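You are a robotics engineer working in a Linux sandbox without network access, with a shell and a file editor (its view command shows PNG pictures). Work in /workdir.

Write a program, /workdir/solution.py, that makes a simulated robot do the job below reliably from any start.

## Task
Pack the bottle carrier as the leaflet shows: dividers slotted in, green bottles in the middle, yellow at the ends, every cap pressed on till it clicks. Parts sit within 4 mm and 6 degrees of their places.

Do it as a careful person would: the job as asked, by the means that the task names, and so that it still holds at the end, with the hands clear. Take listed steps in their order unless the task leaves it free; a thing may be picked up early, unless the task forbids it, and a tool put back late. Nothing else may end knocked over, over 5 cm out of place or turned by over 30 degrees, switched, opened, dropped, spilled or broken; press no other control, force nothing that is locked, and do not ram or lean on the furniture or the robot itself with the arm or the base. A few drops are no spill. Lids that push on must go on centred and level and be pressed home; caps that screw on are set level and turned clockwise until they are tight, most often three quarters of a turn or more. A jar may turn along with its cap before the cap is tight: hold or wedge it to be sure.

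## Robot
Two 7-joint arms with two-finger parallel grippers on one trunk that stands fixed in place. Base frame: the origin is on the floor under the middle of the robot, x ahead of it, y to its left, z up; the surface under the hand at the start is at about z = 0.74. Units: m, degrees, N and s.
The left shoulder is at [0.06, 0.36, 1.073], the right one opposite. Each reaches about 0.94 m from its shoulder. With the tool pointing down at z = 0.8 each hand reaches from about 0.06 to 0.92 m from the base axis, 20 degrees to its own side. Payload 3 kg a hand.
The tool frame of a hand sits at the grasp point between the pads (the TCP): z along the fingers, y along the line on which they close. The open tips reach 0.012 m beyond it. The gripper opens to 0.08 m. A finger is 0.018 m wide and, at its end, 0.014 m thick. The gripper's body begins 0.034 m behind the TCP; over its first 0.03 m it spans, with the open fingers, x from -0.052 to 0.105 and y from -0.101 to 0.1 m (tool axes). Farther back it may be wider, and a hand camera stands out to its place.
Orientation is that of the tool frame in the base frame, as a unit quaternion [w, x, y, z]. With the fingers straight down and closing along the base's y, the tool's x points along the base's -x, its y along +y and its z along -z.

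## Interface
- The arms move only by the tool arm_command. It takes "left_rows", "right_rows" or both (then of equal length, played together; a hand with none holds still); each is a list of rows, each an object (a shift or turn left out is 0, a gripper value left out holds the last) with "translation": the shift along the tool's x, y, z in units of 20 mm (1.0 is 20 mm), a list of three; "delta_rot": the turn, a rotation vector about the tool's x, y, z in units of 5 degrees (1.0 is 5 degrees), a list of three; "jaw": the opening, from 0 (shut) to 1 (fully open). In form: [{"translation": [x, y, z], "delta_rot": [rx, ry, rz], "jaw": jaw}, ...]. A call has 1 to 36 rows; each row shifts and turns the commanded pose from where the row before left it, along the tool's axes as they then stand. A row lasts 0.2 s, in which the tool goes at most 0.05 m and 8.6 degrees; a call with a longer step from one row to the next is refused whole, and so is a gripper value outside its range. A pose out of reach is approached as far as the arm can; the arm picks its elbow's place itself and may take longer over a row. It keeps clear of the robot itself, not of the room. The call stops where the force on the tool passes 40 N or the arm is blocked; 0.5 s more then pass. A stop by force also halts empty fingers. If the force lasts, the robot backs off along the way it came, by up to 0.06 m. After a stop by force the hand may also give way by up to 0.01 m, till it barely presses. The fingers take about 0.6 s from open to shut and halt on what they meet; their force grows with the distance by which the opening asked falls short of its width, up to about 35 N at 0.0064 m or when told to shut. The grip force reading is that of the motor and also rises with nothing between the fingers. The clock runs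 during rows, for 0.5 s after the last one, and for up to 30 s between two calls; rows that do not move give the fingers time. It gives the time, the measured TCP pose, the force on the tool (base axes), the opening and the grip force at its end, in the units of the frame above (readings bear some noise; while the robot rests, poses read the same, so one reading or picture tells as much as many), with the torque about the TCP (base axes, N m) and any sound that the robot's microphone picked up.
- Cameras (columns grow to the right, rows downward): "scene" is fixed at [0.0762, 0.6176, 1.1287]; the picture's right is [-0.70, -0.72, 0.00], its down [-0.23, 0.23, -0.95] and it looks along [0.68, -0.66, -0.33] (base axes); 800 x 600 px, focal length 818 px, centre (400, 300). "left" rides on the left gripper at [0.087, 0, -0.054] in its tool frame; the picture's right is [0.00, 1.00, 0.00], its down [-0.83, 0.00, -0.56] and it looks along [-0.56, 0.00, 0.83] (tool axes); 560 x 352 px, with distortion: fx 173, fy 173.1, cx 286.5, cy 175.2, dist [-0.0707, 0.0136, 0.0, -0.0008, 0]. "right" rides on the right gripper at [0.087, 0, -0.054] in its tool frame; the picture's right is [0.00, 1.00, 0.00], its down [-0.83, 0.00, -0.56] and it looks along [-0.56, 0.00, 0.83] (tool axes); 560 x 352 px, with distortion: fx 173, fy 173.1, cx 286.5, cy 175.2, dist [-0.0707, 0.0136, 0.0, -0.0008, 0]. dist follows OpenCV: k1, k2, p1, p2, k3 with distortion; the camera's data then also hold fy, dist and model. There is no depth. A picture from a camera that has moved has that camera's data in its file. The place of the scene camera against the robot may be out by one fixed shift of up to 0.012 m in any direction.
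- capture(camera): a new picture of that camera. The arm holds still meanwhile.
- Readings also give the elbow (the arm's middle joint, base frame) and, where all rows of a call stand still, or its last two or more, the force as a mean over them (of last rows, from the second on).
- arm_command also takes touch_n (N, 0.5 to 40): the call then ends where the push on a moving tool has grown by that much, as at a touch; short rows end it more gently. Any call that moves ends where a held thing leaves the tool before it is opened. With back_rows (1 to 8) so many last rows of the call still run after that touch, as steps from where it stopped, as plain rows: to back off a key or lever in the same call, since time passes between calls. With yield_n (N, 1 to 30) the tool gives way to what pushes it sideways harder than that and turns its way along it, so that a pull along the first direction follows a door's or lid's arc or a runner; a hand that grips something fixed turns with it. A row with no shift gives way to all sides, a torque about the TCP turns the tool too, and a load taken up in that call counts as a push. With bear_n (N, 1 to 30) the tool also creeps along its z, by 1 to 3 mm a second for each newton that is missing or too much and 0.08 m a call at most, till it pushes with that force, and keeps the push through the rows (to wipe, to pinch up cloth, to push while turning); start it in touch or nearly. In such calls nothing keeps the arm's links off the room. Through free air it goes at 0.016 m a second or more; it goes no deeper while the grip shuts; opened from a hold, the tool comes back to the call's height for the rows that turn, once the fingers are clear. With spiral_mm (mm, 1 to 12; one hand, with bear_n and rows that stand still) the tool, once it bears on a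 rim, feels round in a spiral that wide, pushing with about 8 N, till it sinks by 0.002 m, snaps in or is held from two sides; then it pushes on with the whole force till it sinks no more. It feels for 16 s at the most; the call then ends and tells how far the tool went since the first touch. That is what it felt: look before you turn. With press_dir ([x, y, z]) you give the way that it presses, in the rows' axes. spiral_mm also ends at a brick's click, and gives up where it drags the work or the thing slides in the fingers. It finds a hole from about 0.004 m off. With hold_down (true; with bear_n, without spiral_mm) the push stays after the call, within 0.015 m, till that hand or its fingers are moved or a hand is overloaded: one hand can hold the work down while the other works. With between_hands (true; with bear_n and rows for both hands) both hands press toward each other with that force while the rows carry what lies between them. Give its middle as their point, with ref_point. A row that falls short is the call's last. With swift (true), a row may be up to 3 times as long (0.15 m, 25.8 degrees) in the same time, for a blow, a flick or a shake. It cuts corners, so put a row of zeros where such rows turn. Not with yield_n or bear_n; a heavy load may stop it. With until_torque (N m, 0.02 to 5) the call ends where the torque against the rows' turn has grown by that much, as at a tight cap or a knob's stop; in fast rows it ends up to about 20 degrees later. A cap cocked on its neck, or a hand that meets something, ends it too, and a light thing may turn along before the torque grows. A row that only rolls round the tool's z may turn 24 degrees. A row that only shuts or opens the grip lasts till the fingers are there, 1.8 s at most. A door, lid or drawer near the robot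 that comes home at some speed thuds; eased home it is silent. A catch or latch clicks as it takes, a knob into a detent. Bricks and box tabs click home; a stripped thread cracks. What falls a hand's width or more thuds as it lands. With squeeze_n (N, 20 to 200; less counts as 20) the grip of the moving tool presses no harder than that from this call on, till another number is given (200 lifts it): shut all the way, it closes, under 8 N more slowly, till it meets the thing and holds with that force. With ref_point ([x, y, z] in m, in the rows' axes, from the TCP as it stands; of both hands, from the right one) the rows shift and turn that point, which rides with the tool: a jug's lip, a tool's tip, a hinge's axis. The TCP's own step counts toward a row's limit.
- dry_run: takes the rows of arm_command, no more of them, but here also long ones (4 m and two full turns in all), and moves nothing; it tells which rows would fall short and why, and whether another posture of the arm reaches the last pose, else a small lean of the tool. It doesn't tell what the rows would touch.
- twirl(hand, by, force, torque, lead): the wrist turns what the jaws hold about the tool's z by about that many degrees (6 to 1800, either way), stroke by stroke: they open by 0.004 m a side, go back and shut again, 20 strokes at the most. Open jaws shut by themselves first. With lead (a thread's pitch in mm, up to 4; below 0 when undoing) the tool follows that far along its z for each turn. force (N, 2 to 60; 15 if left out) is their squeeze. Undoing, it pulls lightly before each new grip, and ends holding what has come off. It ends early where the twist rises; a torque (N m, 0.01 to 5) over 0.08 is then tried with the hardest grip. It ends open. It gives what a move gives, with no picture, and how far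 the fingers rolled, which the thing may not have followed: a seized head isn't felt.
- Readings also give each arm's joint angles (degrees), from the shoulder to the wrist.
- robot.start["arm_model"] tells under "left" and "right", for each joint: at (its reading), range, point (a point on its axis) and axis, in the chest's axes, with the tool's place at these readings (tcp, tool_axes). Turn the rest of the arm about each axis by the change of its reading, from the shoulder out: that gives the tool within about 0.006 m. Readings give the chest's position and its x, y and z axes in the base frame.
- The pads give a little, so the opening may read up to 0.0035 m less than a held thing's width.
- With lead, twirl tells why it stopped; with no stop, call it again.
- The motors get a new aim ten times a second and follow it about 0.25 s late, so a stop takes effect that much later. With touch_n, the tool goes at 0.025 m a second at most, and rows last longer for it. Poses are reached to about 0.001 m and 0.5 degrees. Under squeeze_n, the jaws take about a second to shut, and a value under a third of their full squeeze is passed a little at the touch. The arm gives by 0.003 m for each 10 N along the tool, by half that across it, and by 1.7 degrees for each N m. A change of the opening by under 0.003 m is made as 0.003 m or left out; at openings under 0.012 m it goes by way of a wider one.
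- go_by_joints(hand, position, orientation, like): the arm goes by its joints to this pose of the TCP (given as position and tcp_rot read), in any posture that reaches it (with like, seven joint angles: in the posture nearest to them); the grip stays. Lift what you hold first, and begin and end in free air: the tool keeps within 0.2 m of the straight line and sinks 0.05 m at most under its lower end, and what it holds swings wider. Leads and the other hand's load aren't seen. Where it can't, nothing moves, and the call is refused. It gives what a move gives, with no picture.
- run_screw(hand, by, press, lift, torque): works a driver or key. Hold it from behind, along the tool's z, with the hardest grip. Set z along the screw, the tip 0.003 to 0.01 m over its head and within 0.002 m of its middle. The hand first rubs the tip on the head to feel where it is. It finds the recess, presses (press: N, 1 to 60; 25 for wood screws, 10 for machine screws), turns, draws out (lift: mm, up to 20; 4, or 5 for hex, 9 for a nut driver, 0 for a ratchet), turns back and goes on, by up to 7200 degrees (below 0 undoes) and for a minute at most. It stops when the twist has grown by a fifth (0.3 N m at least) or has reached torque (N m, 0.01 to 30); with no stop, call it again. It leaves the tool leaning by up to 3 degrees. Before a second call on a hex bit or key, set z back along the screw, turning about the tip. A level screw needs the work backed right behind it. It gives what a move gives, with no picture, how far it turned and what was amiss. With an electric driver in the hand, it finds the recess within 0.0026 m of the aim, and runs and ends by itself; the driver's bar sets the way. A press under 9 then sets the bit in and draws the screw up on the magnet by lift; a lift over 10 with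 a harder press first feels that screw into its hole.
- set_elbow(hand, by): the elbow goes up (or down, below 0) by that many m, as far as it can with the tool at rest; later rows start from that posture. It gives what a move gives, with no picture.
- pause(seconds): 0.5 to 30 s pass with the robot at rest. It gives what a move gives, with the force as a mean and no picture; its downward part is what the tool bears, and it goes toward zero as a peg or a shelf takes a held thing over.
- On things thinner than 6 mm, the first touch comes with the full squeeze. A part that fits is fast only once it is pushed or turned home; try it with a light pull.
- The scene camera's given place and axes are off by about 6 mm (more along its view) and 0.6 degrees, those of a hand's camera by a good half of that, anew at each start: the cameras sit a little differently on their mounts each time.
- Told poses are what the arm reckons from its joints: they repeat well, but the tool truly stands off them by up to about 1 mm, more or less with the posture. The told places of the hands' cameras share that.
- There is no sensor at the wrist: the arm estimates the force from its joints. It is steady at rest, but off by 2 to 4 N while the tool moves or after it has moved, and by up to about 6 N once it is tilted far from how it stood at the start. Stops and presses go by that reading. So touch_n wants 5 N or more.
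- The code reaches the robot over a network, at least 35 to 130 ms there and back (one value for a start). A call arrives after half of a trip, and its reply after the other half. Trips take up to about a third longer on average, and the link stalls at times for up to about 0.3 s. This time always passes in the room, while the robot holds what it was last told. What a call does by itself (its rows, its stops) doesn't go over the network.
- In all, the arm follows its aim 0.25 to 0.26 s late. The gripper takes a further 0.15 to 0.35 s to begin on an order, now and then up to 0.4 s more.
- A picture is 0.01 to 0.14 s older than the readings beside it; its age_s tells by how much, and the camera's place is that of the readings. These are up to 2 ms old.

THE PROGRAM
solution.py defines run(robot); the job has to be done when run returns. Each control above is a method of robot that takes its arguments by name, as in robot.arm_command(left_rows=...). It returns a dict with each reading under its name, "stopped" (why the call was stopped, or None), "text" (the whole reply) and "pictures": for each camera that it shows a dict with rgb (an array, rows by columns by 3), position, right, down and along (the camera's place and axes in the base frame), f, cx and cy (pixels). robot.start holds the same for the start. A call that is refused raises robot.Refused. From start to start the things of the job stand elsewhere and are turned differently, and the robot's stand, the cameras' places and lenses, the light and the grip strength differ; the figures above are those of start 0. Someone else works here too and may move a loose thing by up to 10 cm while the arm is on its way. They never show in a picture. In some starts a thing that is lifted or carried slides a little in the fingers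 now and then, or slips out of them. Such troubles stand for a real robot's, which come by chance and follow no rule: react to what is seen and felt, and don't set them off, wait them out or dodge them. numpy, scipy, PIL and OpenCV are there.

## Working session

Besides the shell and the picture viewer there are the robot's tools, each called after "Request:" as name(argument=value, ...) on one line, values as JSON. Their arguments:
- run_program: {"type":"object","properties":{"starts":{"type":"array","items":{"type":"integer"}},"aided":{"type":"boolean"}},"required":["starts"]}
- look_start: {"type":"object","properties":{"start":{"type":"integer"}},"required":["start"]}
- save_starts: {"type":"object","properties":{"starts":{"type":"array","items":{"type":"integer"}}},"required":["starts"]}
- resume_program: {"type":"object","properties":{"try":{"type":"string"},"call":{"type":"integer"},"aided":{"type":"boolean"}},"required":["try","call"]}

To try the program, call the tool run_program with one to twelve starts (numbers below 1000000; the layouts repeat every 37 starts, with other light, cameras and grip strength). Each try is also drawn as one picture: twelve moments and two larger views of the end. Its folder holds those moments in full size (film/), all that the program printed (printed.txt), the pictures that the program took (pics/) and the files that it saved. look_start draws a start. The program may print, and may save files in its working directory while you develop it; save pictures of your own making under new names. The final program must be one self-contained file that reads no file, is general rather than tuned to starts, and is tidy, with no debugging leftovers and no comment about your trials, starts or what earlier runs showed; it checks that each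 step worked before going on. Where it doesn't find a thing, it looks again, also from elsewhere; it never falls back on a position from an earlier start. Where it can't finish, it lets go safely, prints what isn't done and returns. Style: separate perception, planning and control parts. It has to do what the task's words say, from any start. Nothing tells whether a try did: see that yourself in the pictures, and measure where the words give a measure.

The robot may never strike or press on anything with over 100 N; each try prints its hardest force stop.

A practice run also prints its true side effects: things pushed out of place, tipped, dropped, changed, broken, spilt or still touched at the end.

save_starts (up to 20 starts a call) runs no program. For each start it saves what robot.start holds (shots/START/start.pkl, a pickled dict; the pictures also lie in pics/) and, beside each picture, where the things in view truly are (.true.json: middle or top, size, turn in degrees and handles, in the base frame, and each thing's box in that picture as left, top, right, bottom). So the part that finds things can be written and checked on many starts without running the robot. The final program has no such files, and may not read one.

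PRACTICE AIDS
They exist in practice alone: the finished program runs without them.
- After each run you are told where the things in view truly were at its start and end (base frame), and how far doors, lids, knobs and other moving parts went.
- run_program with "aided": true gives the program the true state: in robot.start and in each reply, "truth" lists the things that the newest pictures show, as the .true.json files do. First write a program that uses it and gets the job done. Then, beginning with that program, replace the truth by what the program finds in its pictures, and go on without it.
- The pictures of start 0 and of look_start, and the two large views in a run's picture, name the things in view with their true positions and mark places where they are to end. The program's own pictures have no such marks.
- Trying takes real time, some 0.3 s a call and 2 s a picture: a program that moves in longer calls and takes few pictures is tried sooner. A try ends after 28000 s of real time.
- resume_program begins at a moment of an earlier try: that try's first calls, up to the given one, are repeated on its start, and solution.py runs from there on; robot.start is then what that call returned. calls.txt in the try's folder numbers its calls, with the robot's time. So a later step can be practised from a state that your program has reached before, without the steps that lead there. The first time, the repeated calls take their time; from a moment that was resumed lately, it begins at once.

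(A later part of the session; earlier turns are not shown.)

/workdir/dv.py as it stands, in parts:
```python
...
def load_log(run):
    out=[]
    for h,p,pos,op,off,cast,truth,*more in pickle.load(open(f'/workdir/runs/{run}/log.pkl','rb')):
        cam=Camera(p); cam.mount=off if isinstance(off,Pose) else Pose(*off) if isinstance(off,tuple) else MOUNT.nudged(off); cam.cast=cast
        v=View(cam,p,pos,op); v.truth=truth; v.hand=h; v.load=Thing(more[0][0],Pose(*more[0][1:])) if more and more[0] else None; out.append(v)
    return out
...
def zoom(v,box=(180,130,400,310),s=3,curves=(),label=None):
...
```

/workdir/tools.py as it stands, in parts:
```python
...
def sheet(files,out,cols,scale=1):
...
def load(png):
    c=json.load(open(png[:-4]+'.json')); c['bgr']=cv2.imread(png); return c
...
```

Request:
run_program(starts=[1,2,4,9,13,16], aided=true)

```text
start 1: the program ran to its end; ended at 946 s after 495 calls; force stops 0; side effects: none; picture: runs/022_start1/film.png
truly, at the start (base frame, m): long divider middle [0.846, -0.032, 0.773], turned -91.0 degrees; short divider middle [0.744, -0.029, 0.773], turned -91.0 degrees; short divider middle [0.778, -0.03, 0.773], turned -91.0 degrees; short divider middle [0.812, -0.031, 0.773], turned -91.0 degrees; refill bottle middle [0.68, 0.212, 0.809], turned 120.0 degrees; refill bottle middle [0.753, 0.11, 0.809], turned -54.0 degrees; refill bottle middle [0.679, 0.328, 0.809], turned 11.0 degrees; refill bottle middle [0.781, 0.319, 0.809], turned 74.0 degrees; refill bottle middle [0.651, -0.185, 0.809], turned 105.0 degrees; refill bottle middle [0.731, -0.179, 0.809], turned 149.0 degrees; refill bottle middle [0.67, -0.324, 0.809], turned -171.0 degrees; refill bottle middle [0.837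, -0.188, 0.809], turned -104.0 degrees; bottle cap middle [0.418, 0.046, 0.751], turned -67.0 degrees; bottle cap middle [0.527, 0.166, 0.751], turned -153.0 degrees; bottle cap middle [0.541, 0.26, 0.751], turned 128.0 degrees; bottle cap middle [0.416, 0.316, 0.751], turned 46.0 degrees
truly, at the end (base frame, m): long divider middle [0.623, 0.001, 0.772], turned -90.0 degrees; short divider middle [0.623, -0.052, 0.772], turned 0.0 degrees; short divider middle [0.623, 0.053, 0.772], turned 0.0 degrees; short divider middle [0.623, 0.001, 0.772], turned 180.0 degrees; refill bottle middle [0.599, 0.027, 0.813], turned 90.0 degrees; refill bottle middle [0.649, 0.078, 0.813], turned -39.0 degrees; refill bottle middle [0.597, 0.079, 0.813], turned -34.0 degrees; refill bottle middle [0.648, 0.027, 0.813], turned 74.0 degrees; refill bottle middle [0.649, -0.078, 0.813], turned 119.0 degrees; refill bottle middle [0.599, -0.027, 0.813], turned 150.0 degrees; refill bottle middle [0.649, -0.026, 0.813], turned -172.0 degrees; refill bottle middle [0.598, -0.077, 0.813], turned -73.0 degrees; bottle cap middle [0.648, 0.027, 0.877], turned -20.0 degrees; bottle cap middle [0.599, 0.027, 0.877], turned -123.0 degrees; bottle cap middle [0.597, 0.079, 0.877], turned 144.0 degrees; bottle cap middle [0.649, 0.078, 0.877], turned -44.0 degrees
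!! call 280 look 68 in take: the cap is not where it was
Looking again: the cap is not where it was.
!! call 472 look 101 in inspect: the left arm was stopped: out of reach
Looking again: the left arm was stopped: out of reach.
The carrier is packed.
calls 495 looks 112

start 2: the program ran to its end; ended at 997 s after 521 calls; force stops 0; side effects: none; picture: runs/022_start2/film.png
truly, at the start (base frame, m): long divider middle [0.833, -0.024, 0.773], turned -89.0 degrees; short divider middle [0.731, -0.025, 0.773], turned -89.0 degrees; short divider middle [0.765, -0.025, 0.773], turned -89.0 degrees; short divider middle [0.799, -0.024, 0.773], turned -89.0 degrees; refill bottle middle [0.706, 0.13, 0.809], turned -91.0 degrees; refill bottle middle [0.807, 0.139, 0.809], turned -151.0 degrees; refill bottle middle [0.669, 0.237, 0.809], turned 44.0 degrees; refill bottle middle [0.823, 0.228, 0.809], turned 47.0 degrees; refill bottle middle [0.615, -0.226, 0.809], turned 85.0 degrees; refill bottle middle [0.747, -0.244, 0.809], turned 147.0 degrees; refill bottle middle [0.606, -0.351, 0.809], turned -146.0 degrees; refill bottle middle [0.706, -0.401, 0.809], turned -142.0 degrees; bottle cap middle [0.492, -0.005, 0.751], turned -139.0 degrees; bottle cap middle [0.576, 0.122, 0.751], turned -55.0 degrees; bottle cap middle [0.64, 0.148, 0.751], turned 96.0 degrees; bottle cap middle [0.452, 0.148, 0.751], turned -167.0 degrees
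truly, at the end (base frame, m): long divider middle [0.643, -0.05, 0.772], turned -90.0 degrees; short divider middle [0.643, -0.103, 0.772], turned 180.0 degrees; short divider middle [0.644, 0.002, 0.772], turned 180.0 degrees; short divider middle [0.643, -0.05, 0.772], turned 180.0 degrees; refill bottle middle [0.618, -0.023, 0.813], turned -91.0 degrees; refill bottle middle [0.668, 0.029, 0.813], turned 179.0 degrees; refill bottle middle [0.616, 0.028, 0.813], turned 29.0 degrees; refill bottle middle [0.668, -0.024, 0.813], turned 17.0 degrees; refill bottle middle [0.668, -0.13, 0.813], turned 82.0 degrees; refill bottle middle [0.669, -0.078, 0.813], turned 131.0 degrees; refill bottle middle [0.617, -0.078, 0.813], turned -131.0 degrees; refill bottle middle [0.617, -0.129, 0.813], turned -146.0 degrees; bottle cap middle [0.668, -0.024, 0.877], turned -109.0 degrees; bottle cap middle [0.618, -0.023, 0.877], turned -26.0 degrees; bottle cap middle [0.668, 0.029, 0.877], turned 156.0 degrees; bottle cap middle [0.616, 0.028, 0.877], turned -138.0 degrees
!! call 196 look 53 in take: the green bottle slipped out of the left hand
Looking again: the green bottle slipped out of the left hand.
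!! call 256 look 68 in take: the yellow bottle slipped out of the right hand
Looking again: the yellow bottle slipped out of the right hand.
The carrier is packed.
calls 521 looks 114

start 4: the program ran to its end; ended at 878 s after 470 calls; force stops 0; side effects: none; picture: runs/022_start4/film.png
truly, at the start (base frame, m): long divider middle [0.841, 0.002, 0.773], turned -66.0 degrees; short divider middle [0.748, -0.039, 0.773], turned -66.0 degrees; short divider middle [0.779, -0.025, 0.773], turned -66.0 degrees; short divider middle [0.81, -0.012, 0.773], turned -66.0 degrees; refill bottle middle [0.609, 0.191, 0.809], turned 99.0 degrees; refill bottle middle [0.707, 0.178, 0.809], turned -19.0 degrees; refill bottle middle [0.656, 0.322, 0.809], turned -20.0 degrees; refill bottle middle [0.823, 0.221, 0.809], turned 54.0 degrees; refill bottle middle [0.634, -0.161, 0.809], turned 93.0 degrees; refill bottle middle [0.723, -0.172, 0.809], turned 150.0 degrees; refill bottle middle [0.667, -0.296, 0.809], turned -143.0 degrees; refill bottle middle [0.843, -0.273, 0.809], turned -135.0 degrees; bottle cap middle [0.467, 0.072, 0.751], turned -153.0 degrees; bottle cap middle [0.546, 0.223, 0.751], turned 64.0 degrees; bottle cap middle [0.491, 0.256, 0.751], turned 112.0 degrees; bottle cap middle [0.552, 0.352, 0.751], turned -20.0 degrees
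truly, at the end (base frame, m): long divider middle [0.623, 0.001, 0.772], turned -89.0 degrees; short divider middle [0.624, -0.051, 0.772], turned 1.0 degrees; short divider middle [0.622, 0.053, 0.772], turned 1.0 degrees; short divider middle [0.623, 0.0, 0.772], turned -179.0 degrees; refill bottle middle [0.649, 0.026, 0.813], turned 69.0 degrees; refill bottle middle [0.648, 0.078, 0.813], turned -18.0 degrees; refill bottle middle [0.596, 0.078, 0.813], turned -20.0 degrees; refill bottle middle [0.597, 0.026, 0.813], turned 26.0 degrees; refill bottle middle [0.598, -0.078, 0.813], turned 93.0 degrees; refill bottle middle [0.599, -0.027, 0.813], turned -180.0 degrees; refill bottle middle [0.648, -0.026, 0.813], turned -143.0 degrees; refill bottle middle [0.65, -0.077, 0.813], turned -104.0 degrees; bottle cap middle [0.597, 0.026, 0.877], turned -167.0 degrees; bottle cap middle [0.648, 0.078, 0.877], turned 80.0 degrees; bottle cap middle [0.649, 0.026, 0.877], turned 127.0 degrees; bottle cap middle [0.596, 0.078, 0.877], turned -19.0 degrees
!! call 282 look 66 in take: the cap is not where it was
Looking again: the cap is not where it was.
!! call 447 look 95 in inspect: the left arm was stopped: out of reach
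Looking again: the left arm was stopped: out of reach.
The carrier is packed.
calls 470 looks 106

start 9: the program ran to its end; ended at 1115 s after 627 calls; force stops 1, the hardest at 69 N; side effects: none; picture: runs/022_start9/film.png
truly, at the start (base frame, m): long divider middle [0.833, 0.049, 0.773], turned -91.0 degrees; short divider middle [0.731, 0.051, 0.773], turned -91.0 degrees; short divider middle [0.765, 0.051, 0.773], turned -91.0 degrees; short divider middle [0.799, 0.05, 0.773], turned -91.0 degrees; refill bottle middle [0.665, 0.198, 0.809], turned -98.0 degrees; refill bottle middle [0.764, 0.191, 0.809], turned -10.0 degrees; refill bottle middle [0.677, 0.287, 0.809], turned -158.0 degrees; refill bottle middle [0.874, 0.266, 0.809], turned 72.0 degrees; refill bottle middle [0.687, -0.213, 0.809], turned 104.0 degrees; refill bottle middle [0.826, -0.166, 0.809], turned 136.0 degrees; refill bottle middle [0.657, -0.284, 0.809], turned -172.0 degrees; refill bottle middle [0.763, -0.289, 0.809], turned -121.0 degrees; bottle cap middle [0.492, 0.086, 0.751], turned -2.0 degrees; bottle cap middle [0.52, 0.156, 0.751], turned 63.0 degrees; bottle cap middle [0.46, 0.224, 0.751], turned -57.0 degrees; bottle cap middle [0.655, 0.368, 0.751], turned -38.0 degrees
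truly, at the end (base frame, m): long divider middle [0.643, 0.0, 0.772], turned -90.0 degrees; short divider middle [0.642, -0.051, 0.772], turned 0.0 degrees; short divider middle [0.643, 0.052, 0.772], turned 180.0 degrees; short divider middle [0.643, 0.0, 0.772], turned 0.0 degrees; refill bottle middle [0.67, 0.026, 0.813], turned -128.0 degrees; refill bottle middle [0.669, 0.077, 0.813], turned -9.0 degrees; refill bottle middle [0.616, 0.079, 0.813], turned -158.0 degrees; refill bottle middle [0.618, 0.026, 0.813], turned 121.0 degrees; refill bottle middle [0.669, -0.078, 0.813], turned 119.0 degrees; refill bottle middle [0.667, -0.027, 0.813], turned 127.0 degrees; refill bottle middle [0.616, -0.027, 0.813], turned -128.0 degrees; refill bottle middle [0.616, -0.077, 0.813], turned -121.0 degrees; bottle cap middle [0.67, 0.026, 0.877], turned -17.0 degrees; bottle cap middle [0.618, 0.026, 0.877], turned 18.0 degrees; bottle cap middle [0.616, -0.027, 0.877], turned -41.0 degrees; bottle cap middle [0.669, 0.077, 0.877], turned -38.0 degrees
!! call 191 look 50 in insert: the green bottle slipped out of the right hand
Looking again: the green bottle slipped out of the right hand.
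!! call 227 look 61 in take: the green bottle slipped out of the left hand
Looking again: the green bottle slipped out of the left hand.
!! call 368 look 92 in take: the cap is not where it was
Looking again: the cap is not where it was.
!! call 490 look 116 in press_home: the left arm was stopped: out of reach
Looking again: the left arm was stopped: out of reach.
!! call 534 look 127 in press_home: the left arm was stopped: out of reach
Looking again: the left arm was stopped: out of reach.
!! call 558 look 135 in press_home: the left arm was stopped: out of reach
Looking again: the left arm was stopped: out of reach.
!! call 582 look 143 in press_home: a cap is not on its bottle
Looking again: a cap is not on its bottle.
The carrier is packed.
calls 627 looks 157

start 13: the program ran to its end; ended at 930 s after 495 calls; force stops 0; side effects: none; picture: runs/022_start13/film.png
truly, at the start (base frame, m): long divider middle [0.855, -0.093, 0.773], turned -91.0 degrees; short divider middle [0.753, -0.091, 0.773], turned -91.0 degrees; short divider middle [0.787, -0.091, 0.773], turned -91.0 degrees; short divider middle [0.821, -0.092, 0.773], turned -91.0 degrees; refill bottle middle [0.761, 0.064, 0.809], turned -80.0 degrees; refill bottle middle [0.844, 0.104, 0.809], turned -48.0 degrees; refill bottle middle [0.641, 0.12, 0.809], turned 38.0 degrees; refill bottle middle [0.755, 0.278, 0.809], turned 57.0 degrees; refill bottle middle [0.655, -0.257, 0.809], turned 103.0 degrees; refill bottle middle [0.794, -0.214, 0.809], turned 111.0 degrees; refill bottle middle [0.677, -0.369, 0.809], turned -152.0 degrees; refill bottle middle [0.839, -0.337, 0.809], turned -130.0 degrees; bottle cap middle [0.475, 0.083, 0.751], turned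 -134.0 degrees; bottle cap middle [0.545, 0.068, 0.751], turned -162.0 degrees; bottle cap middle [0.47, 0.207, 0.751], turned -131.0 degrees; bottle cap middle [0.569, 0.333, 0.751], turned -94.0 degrees
truly, at the end (base frame, m): long divider middle [0.661, -0.05, 0.772], turned -90.0 degrees; short divider middle [0.661, -0.102, 0.772], turned -180.0 degrees; short divider middle [0.661, 0.003, 0.772], turned -180.0 degrees; short divider middle [0.661, -0.051, 0.772], turned -180.0 degrees; refill bottle middle [0.635, -0.022, 0.813], turned -50.0 degrees; refill bottle middle [0.634, 0.028, 0.813], turned 0.0 degrees; refill bottle middle [0.687, 0.028, 0.813], turned 23.0 degrees; refill bottle middle [0.687, -0.023, 0.813], turned 29.0 degrees; refill bottle middle [0.636, -0.13, 0.813], turned 103.0 degrees; refill bottle middle [0.686, -0.076, 0.813], turned 97.0 degrees; refill bottle middle [0.636, -0.076, 0.813], turned -137.0 degrees; refill bottle middle [0.689, -0.126, 0.813], turned -85.0 degrees; bottle cap middle [0.687, -0.023, 0.877], turned -104.0 degrees; bottle cap middle [0.635, -0.022, 0.877], turned 168.0 degrees; bottle cap middle [0.634, 0.028, 0.877], turned 155.0 degrees; bottle cap middle [0.687, 0.028, 0.877], turned -92.0 degrees
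!! call 346 look 77 in deliver: the cap does not go to its place
Looking again: the cap does not go to its place.
The carrier is packed.
calls 495 looks 107

start 16: the program ran to its end; ended at 913 s after 477 calls; force stops 0; side effects: none; picture: runs/022_start16/film.png
truly, at the start (base frame, m): long divider middle [0.853, 0.1, 0.773], turned -90.0 degrees; short divider middle [0.751, 0.1, 0.773], turned -90.0 degrees; short divider middle [0.785, 0.1, 0.773], turned -90.0 degrees; short divider middle [0.819, 0.1, 0.773], turned -90.0 degrees; refill bottle middle [0.761, 0.218, 0.809], turned -89.0 degrees; refill bottle middle [0.683, 0.269, 0.809], turned -67.0 degrees; refill bottle middle [0.758, 0.311, 0.809], turned 9.0 degrees; refill bottle middle [0.694, 0.4, 0.809], turned 47.0 degrees; refill bottle middle [0.68, -0.066, 0.809], turned 94.0 degrees; refill bottle middle [0.792, -0.031, 0.809], turned 142.0 degrees; refill bottle middle [0.635, -0.138, 0.809], turned -142.0 degrees; refill bottle middle [0.846, -0.186, 0.809], turned -157.0 degrees; bottle cap middle [0.558, 0.265, 0.751], turned -146.0 degrees; bottle cap middle [0.635, 0.33, 0.751], turned 94.0 degrees; bottle cap middle [0.457, 0.255, 0.751], turned 15.0 degrees; bottle cap middle [0.628, 0.456, 0.751], turned -110.0 degrees
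truly, at the end (base frame, m): long divider middle [0.643, 0.082, 0.772], turned -90.0 degrees; short divider middle [0.642, 0.03, 0.772], turned 180.0 degrees; short divider middle [0.643, 0.135, 0.772], turned 180.0 degrees; short divider middle [0.642, 0.083, 0.772], turned 0.0 degrees; refill bottle middle [0.615, 0.11, 0.813], turned -104.0 degrees; refill bottle middle [0.669, 0.161, 0.813], turned -52.0 degrees; refill bottle middle [0.617, 0.162, 0.813], turned -7.0 degrees; refill bottle middle [0.668, 0.109, 0.813], turned 47.0 degrees; refill bottle middle [0.667, 0.003, 0.813], turned 94.0 degrees; refill bottle middle [0.615, 0.056, 0.813], turned 157.0 degrees; refill bottle middle [0.668, 0.055, 0.813], turned -128.0 degrees; refill bottle middle [0.616, 0.005, 0.813], turned 83.0 degrees; bottle cap middle [0.668, 0.109, 0.877], turned -161.0 degrees; bottle cap middle [0.615, 0.056, 0.877], turned 136.0 degrees; bottle cap middle [0.617, 0.162, 0.877], turned 31.0 degrees; bottle cap middle [0.669, 0.161, 0.877], turned 144.0 degrees
!! call 314 look 72 in take: the cap is not where it was
Looking again: the cap is not where it was.
The carrier is packed.
calls 477 looks 103
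```

```bash
cd /workdir; grep -n "force on the tool passed\|force stop\|out of reach" runs/022_start9/log.txt | cut -c1-300; echo; grep -B22 -A40 "!! call 191" runs/022_start9/log.txt | cut -c1-240
```

```text
394:    call 478 t=895.2 left {} at [484.7 133.3 756.3] F [-0.5  0.7  1.2] w 0.0283 ['stops so far: 1, the hardest at 69 N', 'stopped in row 1 (left hand): the force on the tool passed its limit at 69 N (the readings are from after the stop) 
404:!! call 490 look 116 in press_home: the left arm was stopped: out of reach
434:!! call 534 look 127 in press_home: the left arm was stopped: out of reach
449:!! call 558 look 135 in press_home: the left arm was stopped: out of reach

    call 170 t=334.3 left {'touch_n': 7.0} at [668.1  25.8 880.5] F [0.2 1.2 0.1] w 0.0201 ["stopped in row 18 (left hand): touch 
    push 7.0 left -0.5 side [0.4 0.1]
take [call 172] opt(0.0,-1,yaw 45,lean 0) green[ 656.8 -283.7]
  look 48 call 175 right [ 657.8 -285.   925.7] yaw 45
      moved [4] refill bottle [668.  25. 974.]->[668.  26. 813.] tilt 0 yaw -128.0
    locate green True sup 0.77 n 27 weak 0.60 v [ 0.7 -0.3] true-est [-0.5 -0.1 -0.5] dyaw -82.0
    grip green w 0.0203 at [ 658.3 -285.   877.8] F 43.1
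deliver [call 178] right seat:green[-26. -26.]
insert [call 178] right seat:green[-26. -26.] yaw 90 lean 0
  look 49 call 180 right [ 615.5  -26.2 1042.8] yaw 90 held[10] true-believed [ 0.3  0.2 -0.5] tilt 0 (0.3)
    carrier_in sup 0.91 n 29 weak 0.85 v [-0.   0.7 -0.3] [641.6   0.8] -0.3
    measure_held green sup 0.75 n 40 weak 0.56 v [ 0.9  0.5 -0.8  0.2] change(tool) [-0.8  0.5  0.3] turn [-0.  0. -0.] true-est [ 0.3 -1.1  0.8] dyaw 52.3
    call 183 t=362.1 right {'touch_n': 7.0} at [616.4 -25.5 881.5] F [-2.9  0.8 -0.3] w 0.0203 ["stopped in row 18 (right hand): touch 
    push 7.0 left -0.6 side [0.9 0.7]
take [call 185] opt(0.5,-1,yaw 15,lean 8) green[ 825.  -165.4]
  look 50 call 187 right [ 824.4 -166.6  924.1] yaw 15
      moved [10] refill bottle [616. -26. 975.]->[615. -26. 813.] tilt 0 yaw -127.0
    locate green True sup 0.89 n 31 weak 0.60 v [ 0.9 -0.7] true-est [ 0.2  0.1 -0.5] dyaw 46.0
    grip green w 0.0205 at [ 825.8 -166.3  876.9] F 43.3
deliver [call 190] right seat:green[ 26. -26.]
insert [call 190] right seat:green[ 26. -26.] yaw 45 lean 8
    call 191 t=376.4 right {} at [ 744.2  -93.5 1042.5] F [-0.8  0.5 -0.7] w 0.0 ['heard: thud', 'stopped in row 4 (right hand): the held thing left the tool thud
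!! call 191 look 50 in insert: the green bottle slipped out of the right hand
survey [call 191]
  look 51 call 194 left [ 680.2   30.5 1019.2] yaw -0
      moved [9] refill bottle [ 826. -166.  809.]->[ 783. -129.  809.] tilt 0 yaw 145.0
  look 52 call 196 left [ 740.6  200.8 1029.5] yaw -0
  look 53 call 198 left [ 700.2  400.  1029.2] yaw -0
  look 54 call 200 left [ 420.1  330.4 1049.5] yaw -0
  look 55 call 203 right [ 679.9  -29.9 1019.7] yaw 0
  look 56 call 205 right [ 740.1 -200.3 1029.5] yaw 0
  look 57 call 207 right [ 699.1 -400.3 1030.4] yaw -0
  look 58 call 209 right [ 419.4 -329.3 1049.3] yaw -0
    carrier_in sup 0.90 n 216 weak 0.00 v [-0.2  0.   0.3] [641.4   0.8] 0.0
    read_scene missing [] carrier [641.4   0.8] rack [783.  53.] -0.0 g[872.8 266.3] g[ 782.7 -127.9] y[ 686.4 -212.2] y[ 762.3 -288.2] y[763.5 191. ] y[676.2 286.8] c[654.5 367.1] c[ 588.  -307.9] c[458.4 225.2] c[465.3 -17.8] c[491.   87.
take [call 209] opt(0.2,-1,yaw 60,lean 0) green[ 782.7 -127.9]
  look 59 call 211 right [ 781.3 -128.1  924.1] yaw 60
    locate green True sup 0.94 n 33 weak 0.94 v [0.7 0.1] true-est [-0.4 -1.1 -0.5] dyaw 55.0
    grip green w 0.0203 at [ 783.3 -127.4  877. ] F 43.5
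deliver [call 214] right seat:green[ 26. -26.]
insert [call 214] right seat:green[ 26. -26.] yaw 45 lean 0
  look 60 call 216 right [ 667.2  -24.8 1043.2] yaw 45 held[9] true-believed [ 0.  -1.5 -0.3] tilt 0 (0.2)
    carrier_in sup 0.98 n 62 weak 0.96 v [-0.9 -0.   0.2] [640.5   0.8] 0.2
    measure_held green sup 0.77 n 41 weak 0.33 v [ 1.7 -0.1  2.4 -1.4] change(tool) [-0.9 -0.1 -0.5] turn [-0.  0.  0.] true-est [ 0.4 -1.7 -0.2] dyaw -4.9
    call 219 t=425.4 right {'touch_n': 7.0} at [667.5 -25.3 880.9] F [-1.9 -0.1 -0.8] w 0.0201 ["stopped in row 18 (right hand): touch 
    push 7.0 left 0.4 side [1.4 0.1]
take [call 221] opt(0.8,1,yaw 180,lean 20) green[872.8 266.3]
  look 61 call 224 left [873.1 266.4 924.7] yaw -180
      moved [9] refill bottle [668. -26. 976.]->[666. -26. 813.] tilt 0 yaw 127.0
    locate green True sup 0.85 n 23 weak 0.76 v [1.5 0.3] true-est [-0.3 -0.6 -0.5] dyaw -18.0
    grip green w 0.0199 at [874.6 267.1 877. ] F 43.0
    call 227 t=442.8 left {} at [874.4 267.2 932.7] F [-1.3  2.4  1.1] w 0.0 ['stopped in row 5 (left hand): the held thing left the tool 
!! call 227 look 61 in take: the green bottle slipped out of the left hand
survey [call 227]
  look 62 call 229 left [ 680.    29.5 1020.2] yaw 0
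  look 63 call 231 left [ 739.7  200.1 1030.3] yaw -0
  look 64 call 233 left [ 699.3  400.3 1030.9] yaw 0
  look 65 call 235 left [ 419.5  329.6 1051.2] yaw -0
  look 66 call 238 right [ 678.5  -28.4 1020.1] yaw 0
  look 67 call 240 right [ 739.6 -199.8 1029.9] yaw 0
  look 68 call 242 right [ 699.7 -399.5 1029.7] yaw -0
  look 69 call 244 right [ 419.6 -329.7 1049.4] yaw 0
    carrier_in sup 0.86 n 193 weak 0.00 v [ 0.8  0.1 -0.2] [641.3   0.8] 0.0
```

```bash
cd /workdir && grep -B16 -A1 "!! call 490" runs/022_start9/log.txt | cut -c1-330; echo ....; grep -B5 -A1 "!! call 534\|!! call 558\|!! call 582" runs/022_start9/log.txt | cut -c1-330; echo ....; tail -42 runs/022_start9/log.txt | cut -c1-200; echo ....; grep -B4 "!! call 472" runs/022_start1/log.txt | cut -c1-400; echo ...; grep -B14 "!! call 346" runs/022_start13/log.txt | cut -c1-240
```

```text
take [call 472] opt(0.0,1,yaw -60,lean 0) cap[484.6 133.6]
  look 114 call 474 left [484.2 134.2 924. ] yaw -60
      moved [13] bottle cap [616.  26. 921.]->[617.  26. 877.] tilt 0 yaw 18.0
    locate cap True sup 1.00 n 18 weak 1.00 v [ 0.5 -0.5] true-est [ 0.9 -1.   0. ] dyaw 35.0
  look 115 call 476 left [485.1 133.2 803.6] yaw -60
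    locate cap True sup 1.00 n 18 weak 1.00 v [-0.1  0.4] true-est [ 1.  -1.4  0. ] dyaw 35.0
    call 478 t=895.2 left {} at [484.7 133.3 756.3] F [-0.5  0.7  1.2] w 0.0283 ['stops so far: 1, the hardest at 69 N', 'stopped in row 1 (left hand): the force on the tool passed its limit at 69 N (the readings are from after the stop) 
    grip cap w 0.0283 at [484.7 133.3 756.3] F 42.7
deliver [call 479] left seat:cap[26. 26.]
put_cap_on [call 479] left seat:cap[26. 26.] yaw -45 lean 0
  look 116 call 481 left [668.   26.5 925.4] yaw -45
    measure_held cap sup 0.32 n 15 weak 0.09 v [-1.9 -0.3 -2.3  4. ] None
    locate_neck sup 1.00 n 17 weak 1.00 v [ 0.1 -0. ] true-est [ 1.  -0.8 -0.5] dyaw -38.0
    push 7.0 left -8.1 side [ 0.4 -0.4]
press_home [call 485] left seat:cap[26. 26.] [0.7 0.  0.9]
    push 30.0 left -5.0 side [ 1.4 -1.2]
!! call 490 look 116 in press_home: the left arm was stopped: out of reach
survey [call 490]
....
press_home [call 524] left seat:cap[-26. -26.] [ 0.6 -0.   0.9]
    call 528 t=972.4 left {'touch_n': 30.0} at [618.1 -26.9 900. ] F [-0.5  0.5  0.2] w 0.0 ['heard: snap', 'stops so far: 1, the hardest at 69 N', "stopped in row 13 (left hand): touch snap
    push 30.0 left 1.0 side [ 2.9 -1.3]
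press_home [call 529] left seat:cap[26. 26.] [0.7 0.  0.9]
    push 30.0 left -4.9 side [ 1.1 -0.6]
!! call 534 look 127 in press_home: the left arm was stopped: out of reach
survey [call 534]
--
  look 135 call 552 right [ 418.8 -330.2 1049.4] yaw -0
    carrier_in sup 0.71 n 93 weak 0.50 v [ 0.4 -0.1  0.1] [642.4   0.8] -0.1
    read_scene missing [] carrier [642.4   0.8] rack [786.  53.] -0.0 
press_home [call 553] left seat:cap[26. 26.] [0.7 0.  0.9]
    push 30.0 left -4.7 side [2.2 0.1]
!! call 558 look 135 in press_home: the left arm was stopped: out of reach
survey [call 558]
--
  look 143 call 576 right [ 420.5 -329.8 1050.6] yaw 0
    carrier_in sup 0.83 n 101 weak 0.57 v [-0.3 -0.4  0.1] [642.1   0.3] -0.0
    read_scene missing [] carrier [642.1   0.3] rack [786.  53.] -0.0 
press_home [call 577] left seat:cap[26. 26.] [0.7 0.  0.9]
    push 30.0 left -4.8 side [ 1.5 -1.7]
!! call 582 look 143 in press_home: a cap is not on its bottle
survey [call 582]
....
!! call 582 look 143 in press_home: a cap is not on its bottle
survey [call 582]
  look 144 call 585 left [ 680.1   30.2 1014.5] yaw 0
  look 145 call 587 left [ 740.5  200.8 1026.5] yaw 0
  look 146 call 589 left [ 700.4  400.5 1028.4] yaw -0
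  look 147 call 591 left [ 420.6  330.4 1049.1] yaw -0
  look 148 call 594 right [ 679.7  -29.5 1019.7] yaw -0
  look 149 call 596 right [ 740.  -200.3 1030.2] yaw -0
  look 150 call 598 right [ 700.3 -400.2 1029.6] yaw 0
  look 151 call 600 right [ 420.1 -330.4 1049.8] yaw -0
    carrier_in sup 0.80 n 100 weak 0.40 v [-0.1 -0.1 -0. ] [642.1   0.2] -0.0
    read_scene missing [] carrier [642.1   0.2] rack [786.  53.] -0.0 c[491.1  87.6]
take [call 600] opt(0.0,1,yaw -30,lean 0) cap[491.1  87.6]
  look 152 call 603 left [491.1  87.4 924.1] yaw -30
    locate cap True sup 1.00 n 18 weak 1.00 v [ 0.1 -0.9] true-est [ 0.8 -0.7  0. ] dyaw 88.0
  look 153 call 605 left [491.8  86.2 803.1] yaw -30
    locate cap True sup 0.94 n 17 weak 0.94 v [-0.8  0.5] true-est [ 1.6 -1.2  0. ] dyaw 88.0
    grip cap w 0.0279 at [490.7  87.  756.5] F 42.9
deliver [call 608] left seat:cap[26. 26.]
put_cap_on [call 608] left seat:cap[26. 26.] yaw -45 lean 0
  look 154 call 610 left [668.3  25.9 925.4] yaw -45 held[12] true-believed [-1.5 -0.1 -0.1] tilt 0 (0.1)
    measure_held cap sup 0.89 n 42 weak 0.60 v [ 2.4  0.1 -1.4  0.2] change(tool) [-1.9  0.1  0.8] turn [0. 0. 0.] true-est [-0.5  0.2  0.9] dyaw -61.8
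    locate_neck sup 0.94 n 16 weak 0.94 v [0.6 0.3] true-est [ 0.3 -0.5 -0.5] dyaw -38.0
    call 615 t=1095.7 left {'touch_n': 7.0} at [668.   27.3 883.7] F [-1.4  1.4  1. ] w 0.0279 ['stops so far: 1, the hardest at 69 N', "stopped in row 8 (left hand): touch 
    push 7.0 left 0.4 side [ 0.5 -0.3]
press_home [call 617] left seat:cap[26. 26.] [0.7 0.  0.9]
    call 621 t=1105.0 left {'touch_n': 30.0} at [671.5  25.3 899.8] F [-0.6  1.7  3.1] w 0.0 ['heard: snap', 'stops so far: 1, the hardest at 69 N', "stopped in row 14 (left hand): touch snap
    push 30.0 left 0.8 side [ 2.8 -1.2]
inspect [call 622]
  look 155 call 624 left [ 701.4    0.1 1040.4] yaw -0
      moved [12] bottle cap [669.  25. 920.]->[670.  26. 877.] tilt 0 yaw -17.0
  look 156 call 626 left [ 641.9  -19.9 1039.9] yaw -90
    carrier_in sup 0.82 n 64 weak 0.57 v [ 0.4  0.  -0. ] [642.4   0.2] -0.0
    seen_in_seat seat:cap[26. 26.] True sup 0.97 n 35 weak 0.94 v [ 0.5 -0.4]
    seen_in_seat seat:cap[-26.  26.] True sup 0.94 n 34 weak 0.89 v [ 1.3 -0.4]
    seen_in_seat seat:cap[ 26. -26.] True sup 1.00 n 36 weak 1.00 v [-2.  -0.4]
    seen_in_seat seat:cap[-26. -26.] True sup 0.83 n 30 weak 0.67 v [-0.1 -0.7]
    seen_in_seat seat:cap[26. 78.] True sup 0.97 n 35 weak 0.94 v [ 0.2 -1.7]
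    seen_in_seat seat:cap[-26.  78.] True sup 0.94 n 34 weak 0.89 v [-0.4  0.2]
    seen_in_seat seat:cap[ 26. -78.] True sup 1.00 n 36 weak 1.00 v [0.1 0.9]
    seen_in_seat seat:cap[-26. -78.] True sup 0.97 n 35 weak 0.94 v [-0.7  1.6]
calls 627 looks 157
....
    call 470 t=911.6 left {'touch_n': 30.0} at [648.5  27.  900.7] F [-0.2  0.4  0.4] w 0.0 ['heard: snap', "stopped in row 13 (left hand): touch snap
    push 30.0 left 1.7 side [ 0.7 -0.2]
inspect [call 471]
    call 472 t=914.4 left {} at [ 678.1    3.7 1023.6] F [-1.2  1.1  0.1] w 0.0 ['left hand out of reach, approached as far as the arm can: row 6 (row 6: joint 1 at its end (1 is at the shoulder); short by 0.013 m and 4.0 degrees)'] 
!! call 472 look 101 in inspect: the left arm was stopped: out of reach
...
    measure_held cap sup 0.66 n 31 weak 0.20 v [-2.1  0.2  1.1  0.8] change(tool) [-0.1 -0.1  0. ] turn [-0. -0. -0.] true-est [-0.5 -0.8 -1.1] dyaw 42.4
    locate_neck sup 1.00 n 17 weak 1.00 v [ 0.9 -0.7] true-est [-0.4  0.2 -0.5] dyaw -67.0
    call 333 t=657.9 left {'touch_n': 7.0} at [687.2  27.3 898. ] F [ 0.  -0.1  0.2] w 0.0288 ["stopped in row 4 (left hand): touch 
    push 7.0 left 17.3 side [0.6 0.5]
  look 76 call 336 left [686.3  28.6 925.4] yaw -45 held[15] true-believed [-0.2 -0.7  0.7] tilt 0 (0.2)
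    measure_held cap sup 0.72 n 34 weak 0.00 v [-4.1  0.1  1.9  2.2] change(tool) [-0.4 -0.   0.2] turn [ 0.  0. -0.] true-est [-0.6 -0.4 -0.5] dyaw 41.8
    locate_neck sup 0.94 n 16 weak 0.94 v [ 0.9 -0.5] true-est [-0.5 -0.1 -0.5] dyaw -67.0
    call 341 t=666.2 left {'touch_n': 7.0} at [686.2  29.6 897.9] F [-0.2 -1.  -0.3] w 0.0288 ["stopped in row 3 (left hand): touch 
    push 7.0 left 17.0 side [ 0.7 -0.4]
  look 77 call 344 left [686.   29.2 924.7] yaw -45 held[15] true-believed [ 0.3 -1.6  0.8] tilt 0 (0.1)
    measure_held cap sup 0.68 n 32 weak 0.40 v [-4.   0.2  1.9  1.6] change(tool) [ 0.3  0.  -0.1] turn [-0.  0.  0.] true-est [-1.2 -1.2 -0.9] dyaw 42.5
    locate_neck sup 1.00 n 17 weak 1.00 v [ 1.3 -0.3] true-est [-0.8 -0.2 -0.5] dyaw -67.0
    call 346 t=671.3 left {'touch_n': 7.0} at [689.7  26.6 898.7] F [-0.2  0.1  1.3] w 0.0288 ["stopped in row 3 (left hand): touch 
    push 7.0 left 17.8 side [0.4 0. ]
!! call 346 look 77 in deliver: the cap does not go to its place
```

```bash
cd /workdir && sed -n 394p runs/022_start9/log.txt; grep -h "out of reach" runs/022*/log.txt | grep call | grep -v '!!' | cut -c1-330; grep -n "out of reach" runs/022_start9/calls.txt | head; sed -n 476,492p runs/022_start9/calls.txt | cut -c1-250; python3 - <<'EOF'
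from dv import *
V=load_log('022_start9')
sheet([zoom(V[i],(150,110,430,340),2,label=i) for i in (115,116,117,118)],'tmp/a.png',2)
import pickle
S=pickle.load(open('shots/0/start.pkl','rb')); 
for j in S['arm_model']['left']['joints'] if 'joints' in S['arm_model']['left'] else [S['arm_model']['left']]: print(j)
EOF
```

```text
    call 478 t=895.2 left {} at [484.7 133.3 756.3] F [-0.5  0.7  1.2] w 0.0283 ['stops so far: 1, the hardest at 69 N', 'stopped in row 1 (left hand): the force on the tool passed its limit at 69 N (the readings are from after the stop) 
    call 472 t=914.4 left {} at [ 678.1    3.7 1023.6] F [-1.2  1.1  0.1] w 0.0 ['left hand out of reach, approached as far as the arm can: row 6 (row 6: joint 1 at its end (1 is at the shoulder); short by 0.013 m and 4.0 degrees)'] 
    call 447 t=846.0 left {} at [ 677.6    3.5 1031.6] F [-0.9  1.5  0.4] w 0.0 ['left hand out of reach, approached as far as the arm can: row 6 (row 6: joint 1 at its end (1 is at the shoulder); short by 0.006 m and 2.0 degrees)'] 
476 891.7 s capture
477 894.2 s arm_command
478 895.2 s arm_command
479 898.4 s arm_command
480 900.5 s arm_command
481 900.6 s capture
482 902.5 s arm_command
483 904.6 s arm_command
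484 905.6 s arm_command
485 907.2 s arm_command
486 908.5 s arm_command
487 909.3 s arm_command
488 910.7 s arm_command
489 913.9 s arm_command
490 915.2 s arm_command
491 916.2 s arm_command
492 918.1 s arm_command
{'at': [12.59, -4.59, 5.49, 124.3, 0.52, 60.21, 17.74], 'range': [[-164.0, 164.0], [-99.0, 99.0], [-164.0, 164.0], [6.0, 174.0], [-164.0, 164.0], [-33.0, 179.0], [-209.0, 119.0]], 'point': [[0.06, 0.36, 0.0], [0.06, 0.36, 0.0], [0.0353, 0.3655, 0.315], [0.1135, 0.34, 0.3216], [0.4697, 0.2247, 0.2028], [0.4697, 0.2247, 0.2028], [0.5535, 0.1978, 0.0958]], 'axis': [[0.0, 0.0, -1.0], [0.218, 0.9759, 0.0], [0.0781, -0.0175, -0.9968], [0.3101, 0.9507, 0.0077], [-0.8267, 0.2657, 0.4959], [0.3059, 0.9521, -0.0002], [-0.0009, 0.0005, 1.0]], 'slides': [False, False, False, False, False, False, False], 'tcp': [0.5536, 0.1977, -0.0042], 'tool_axes': [[-1.0, 0.0012, -0.0009], [0.0012, 1.0, -0.0005], [0.0009, -0.0005, -1.0]]}
```

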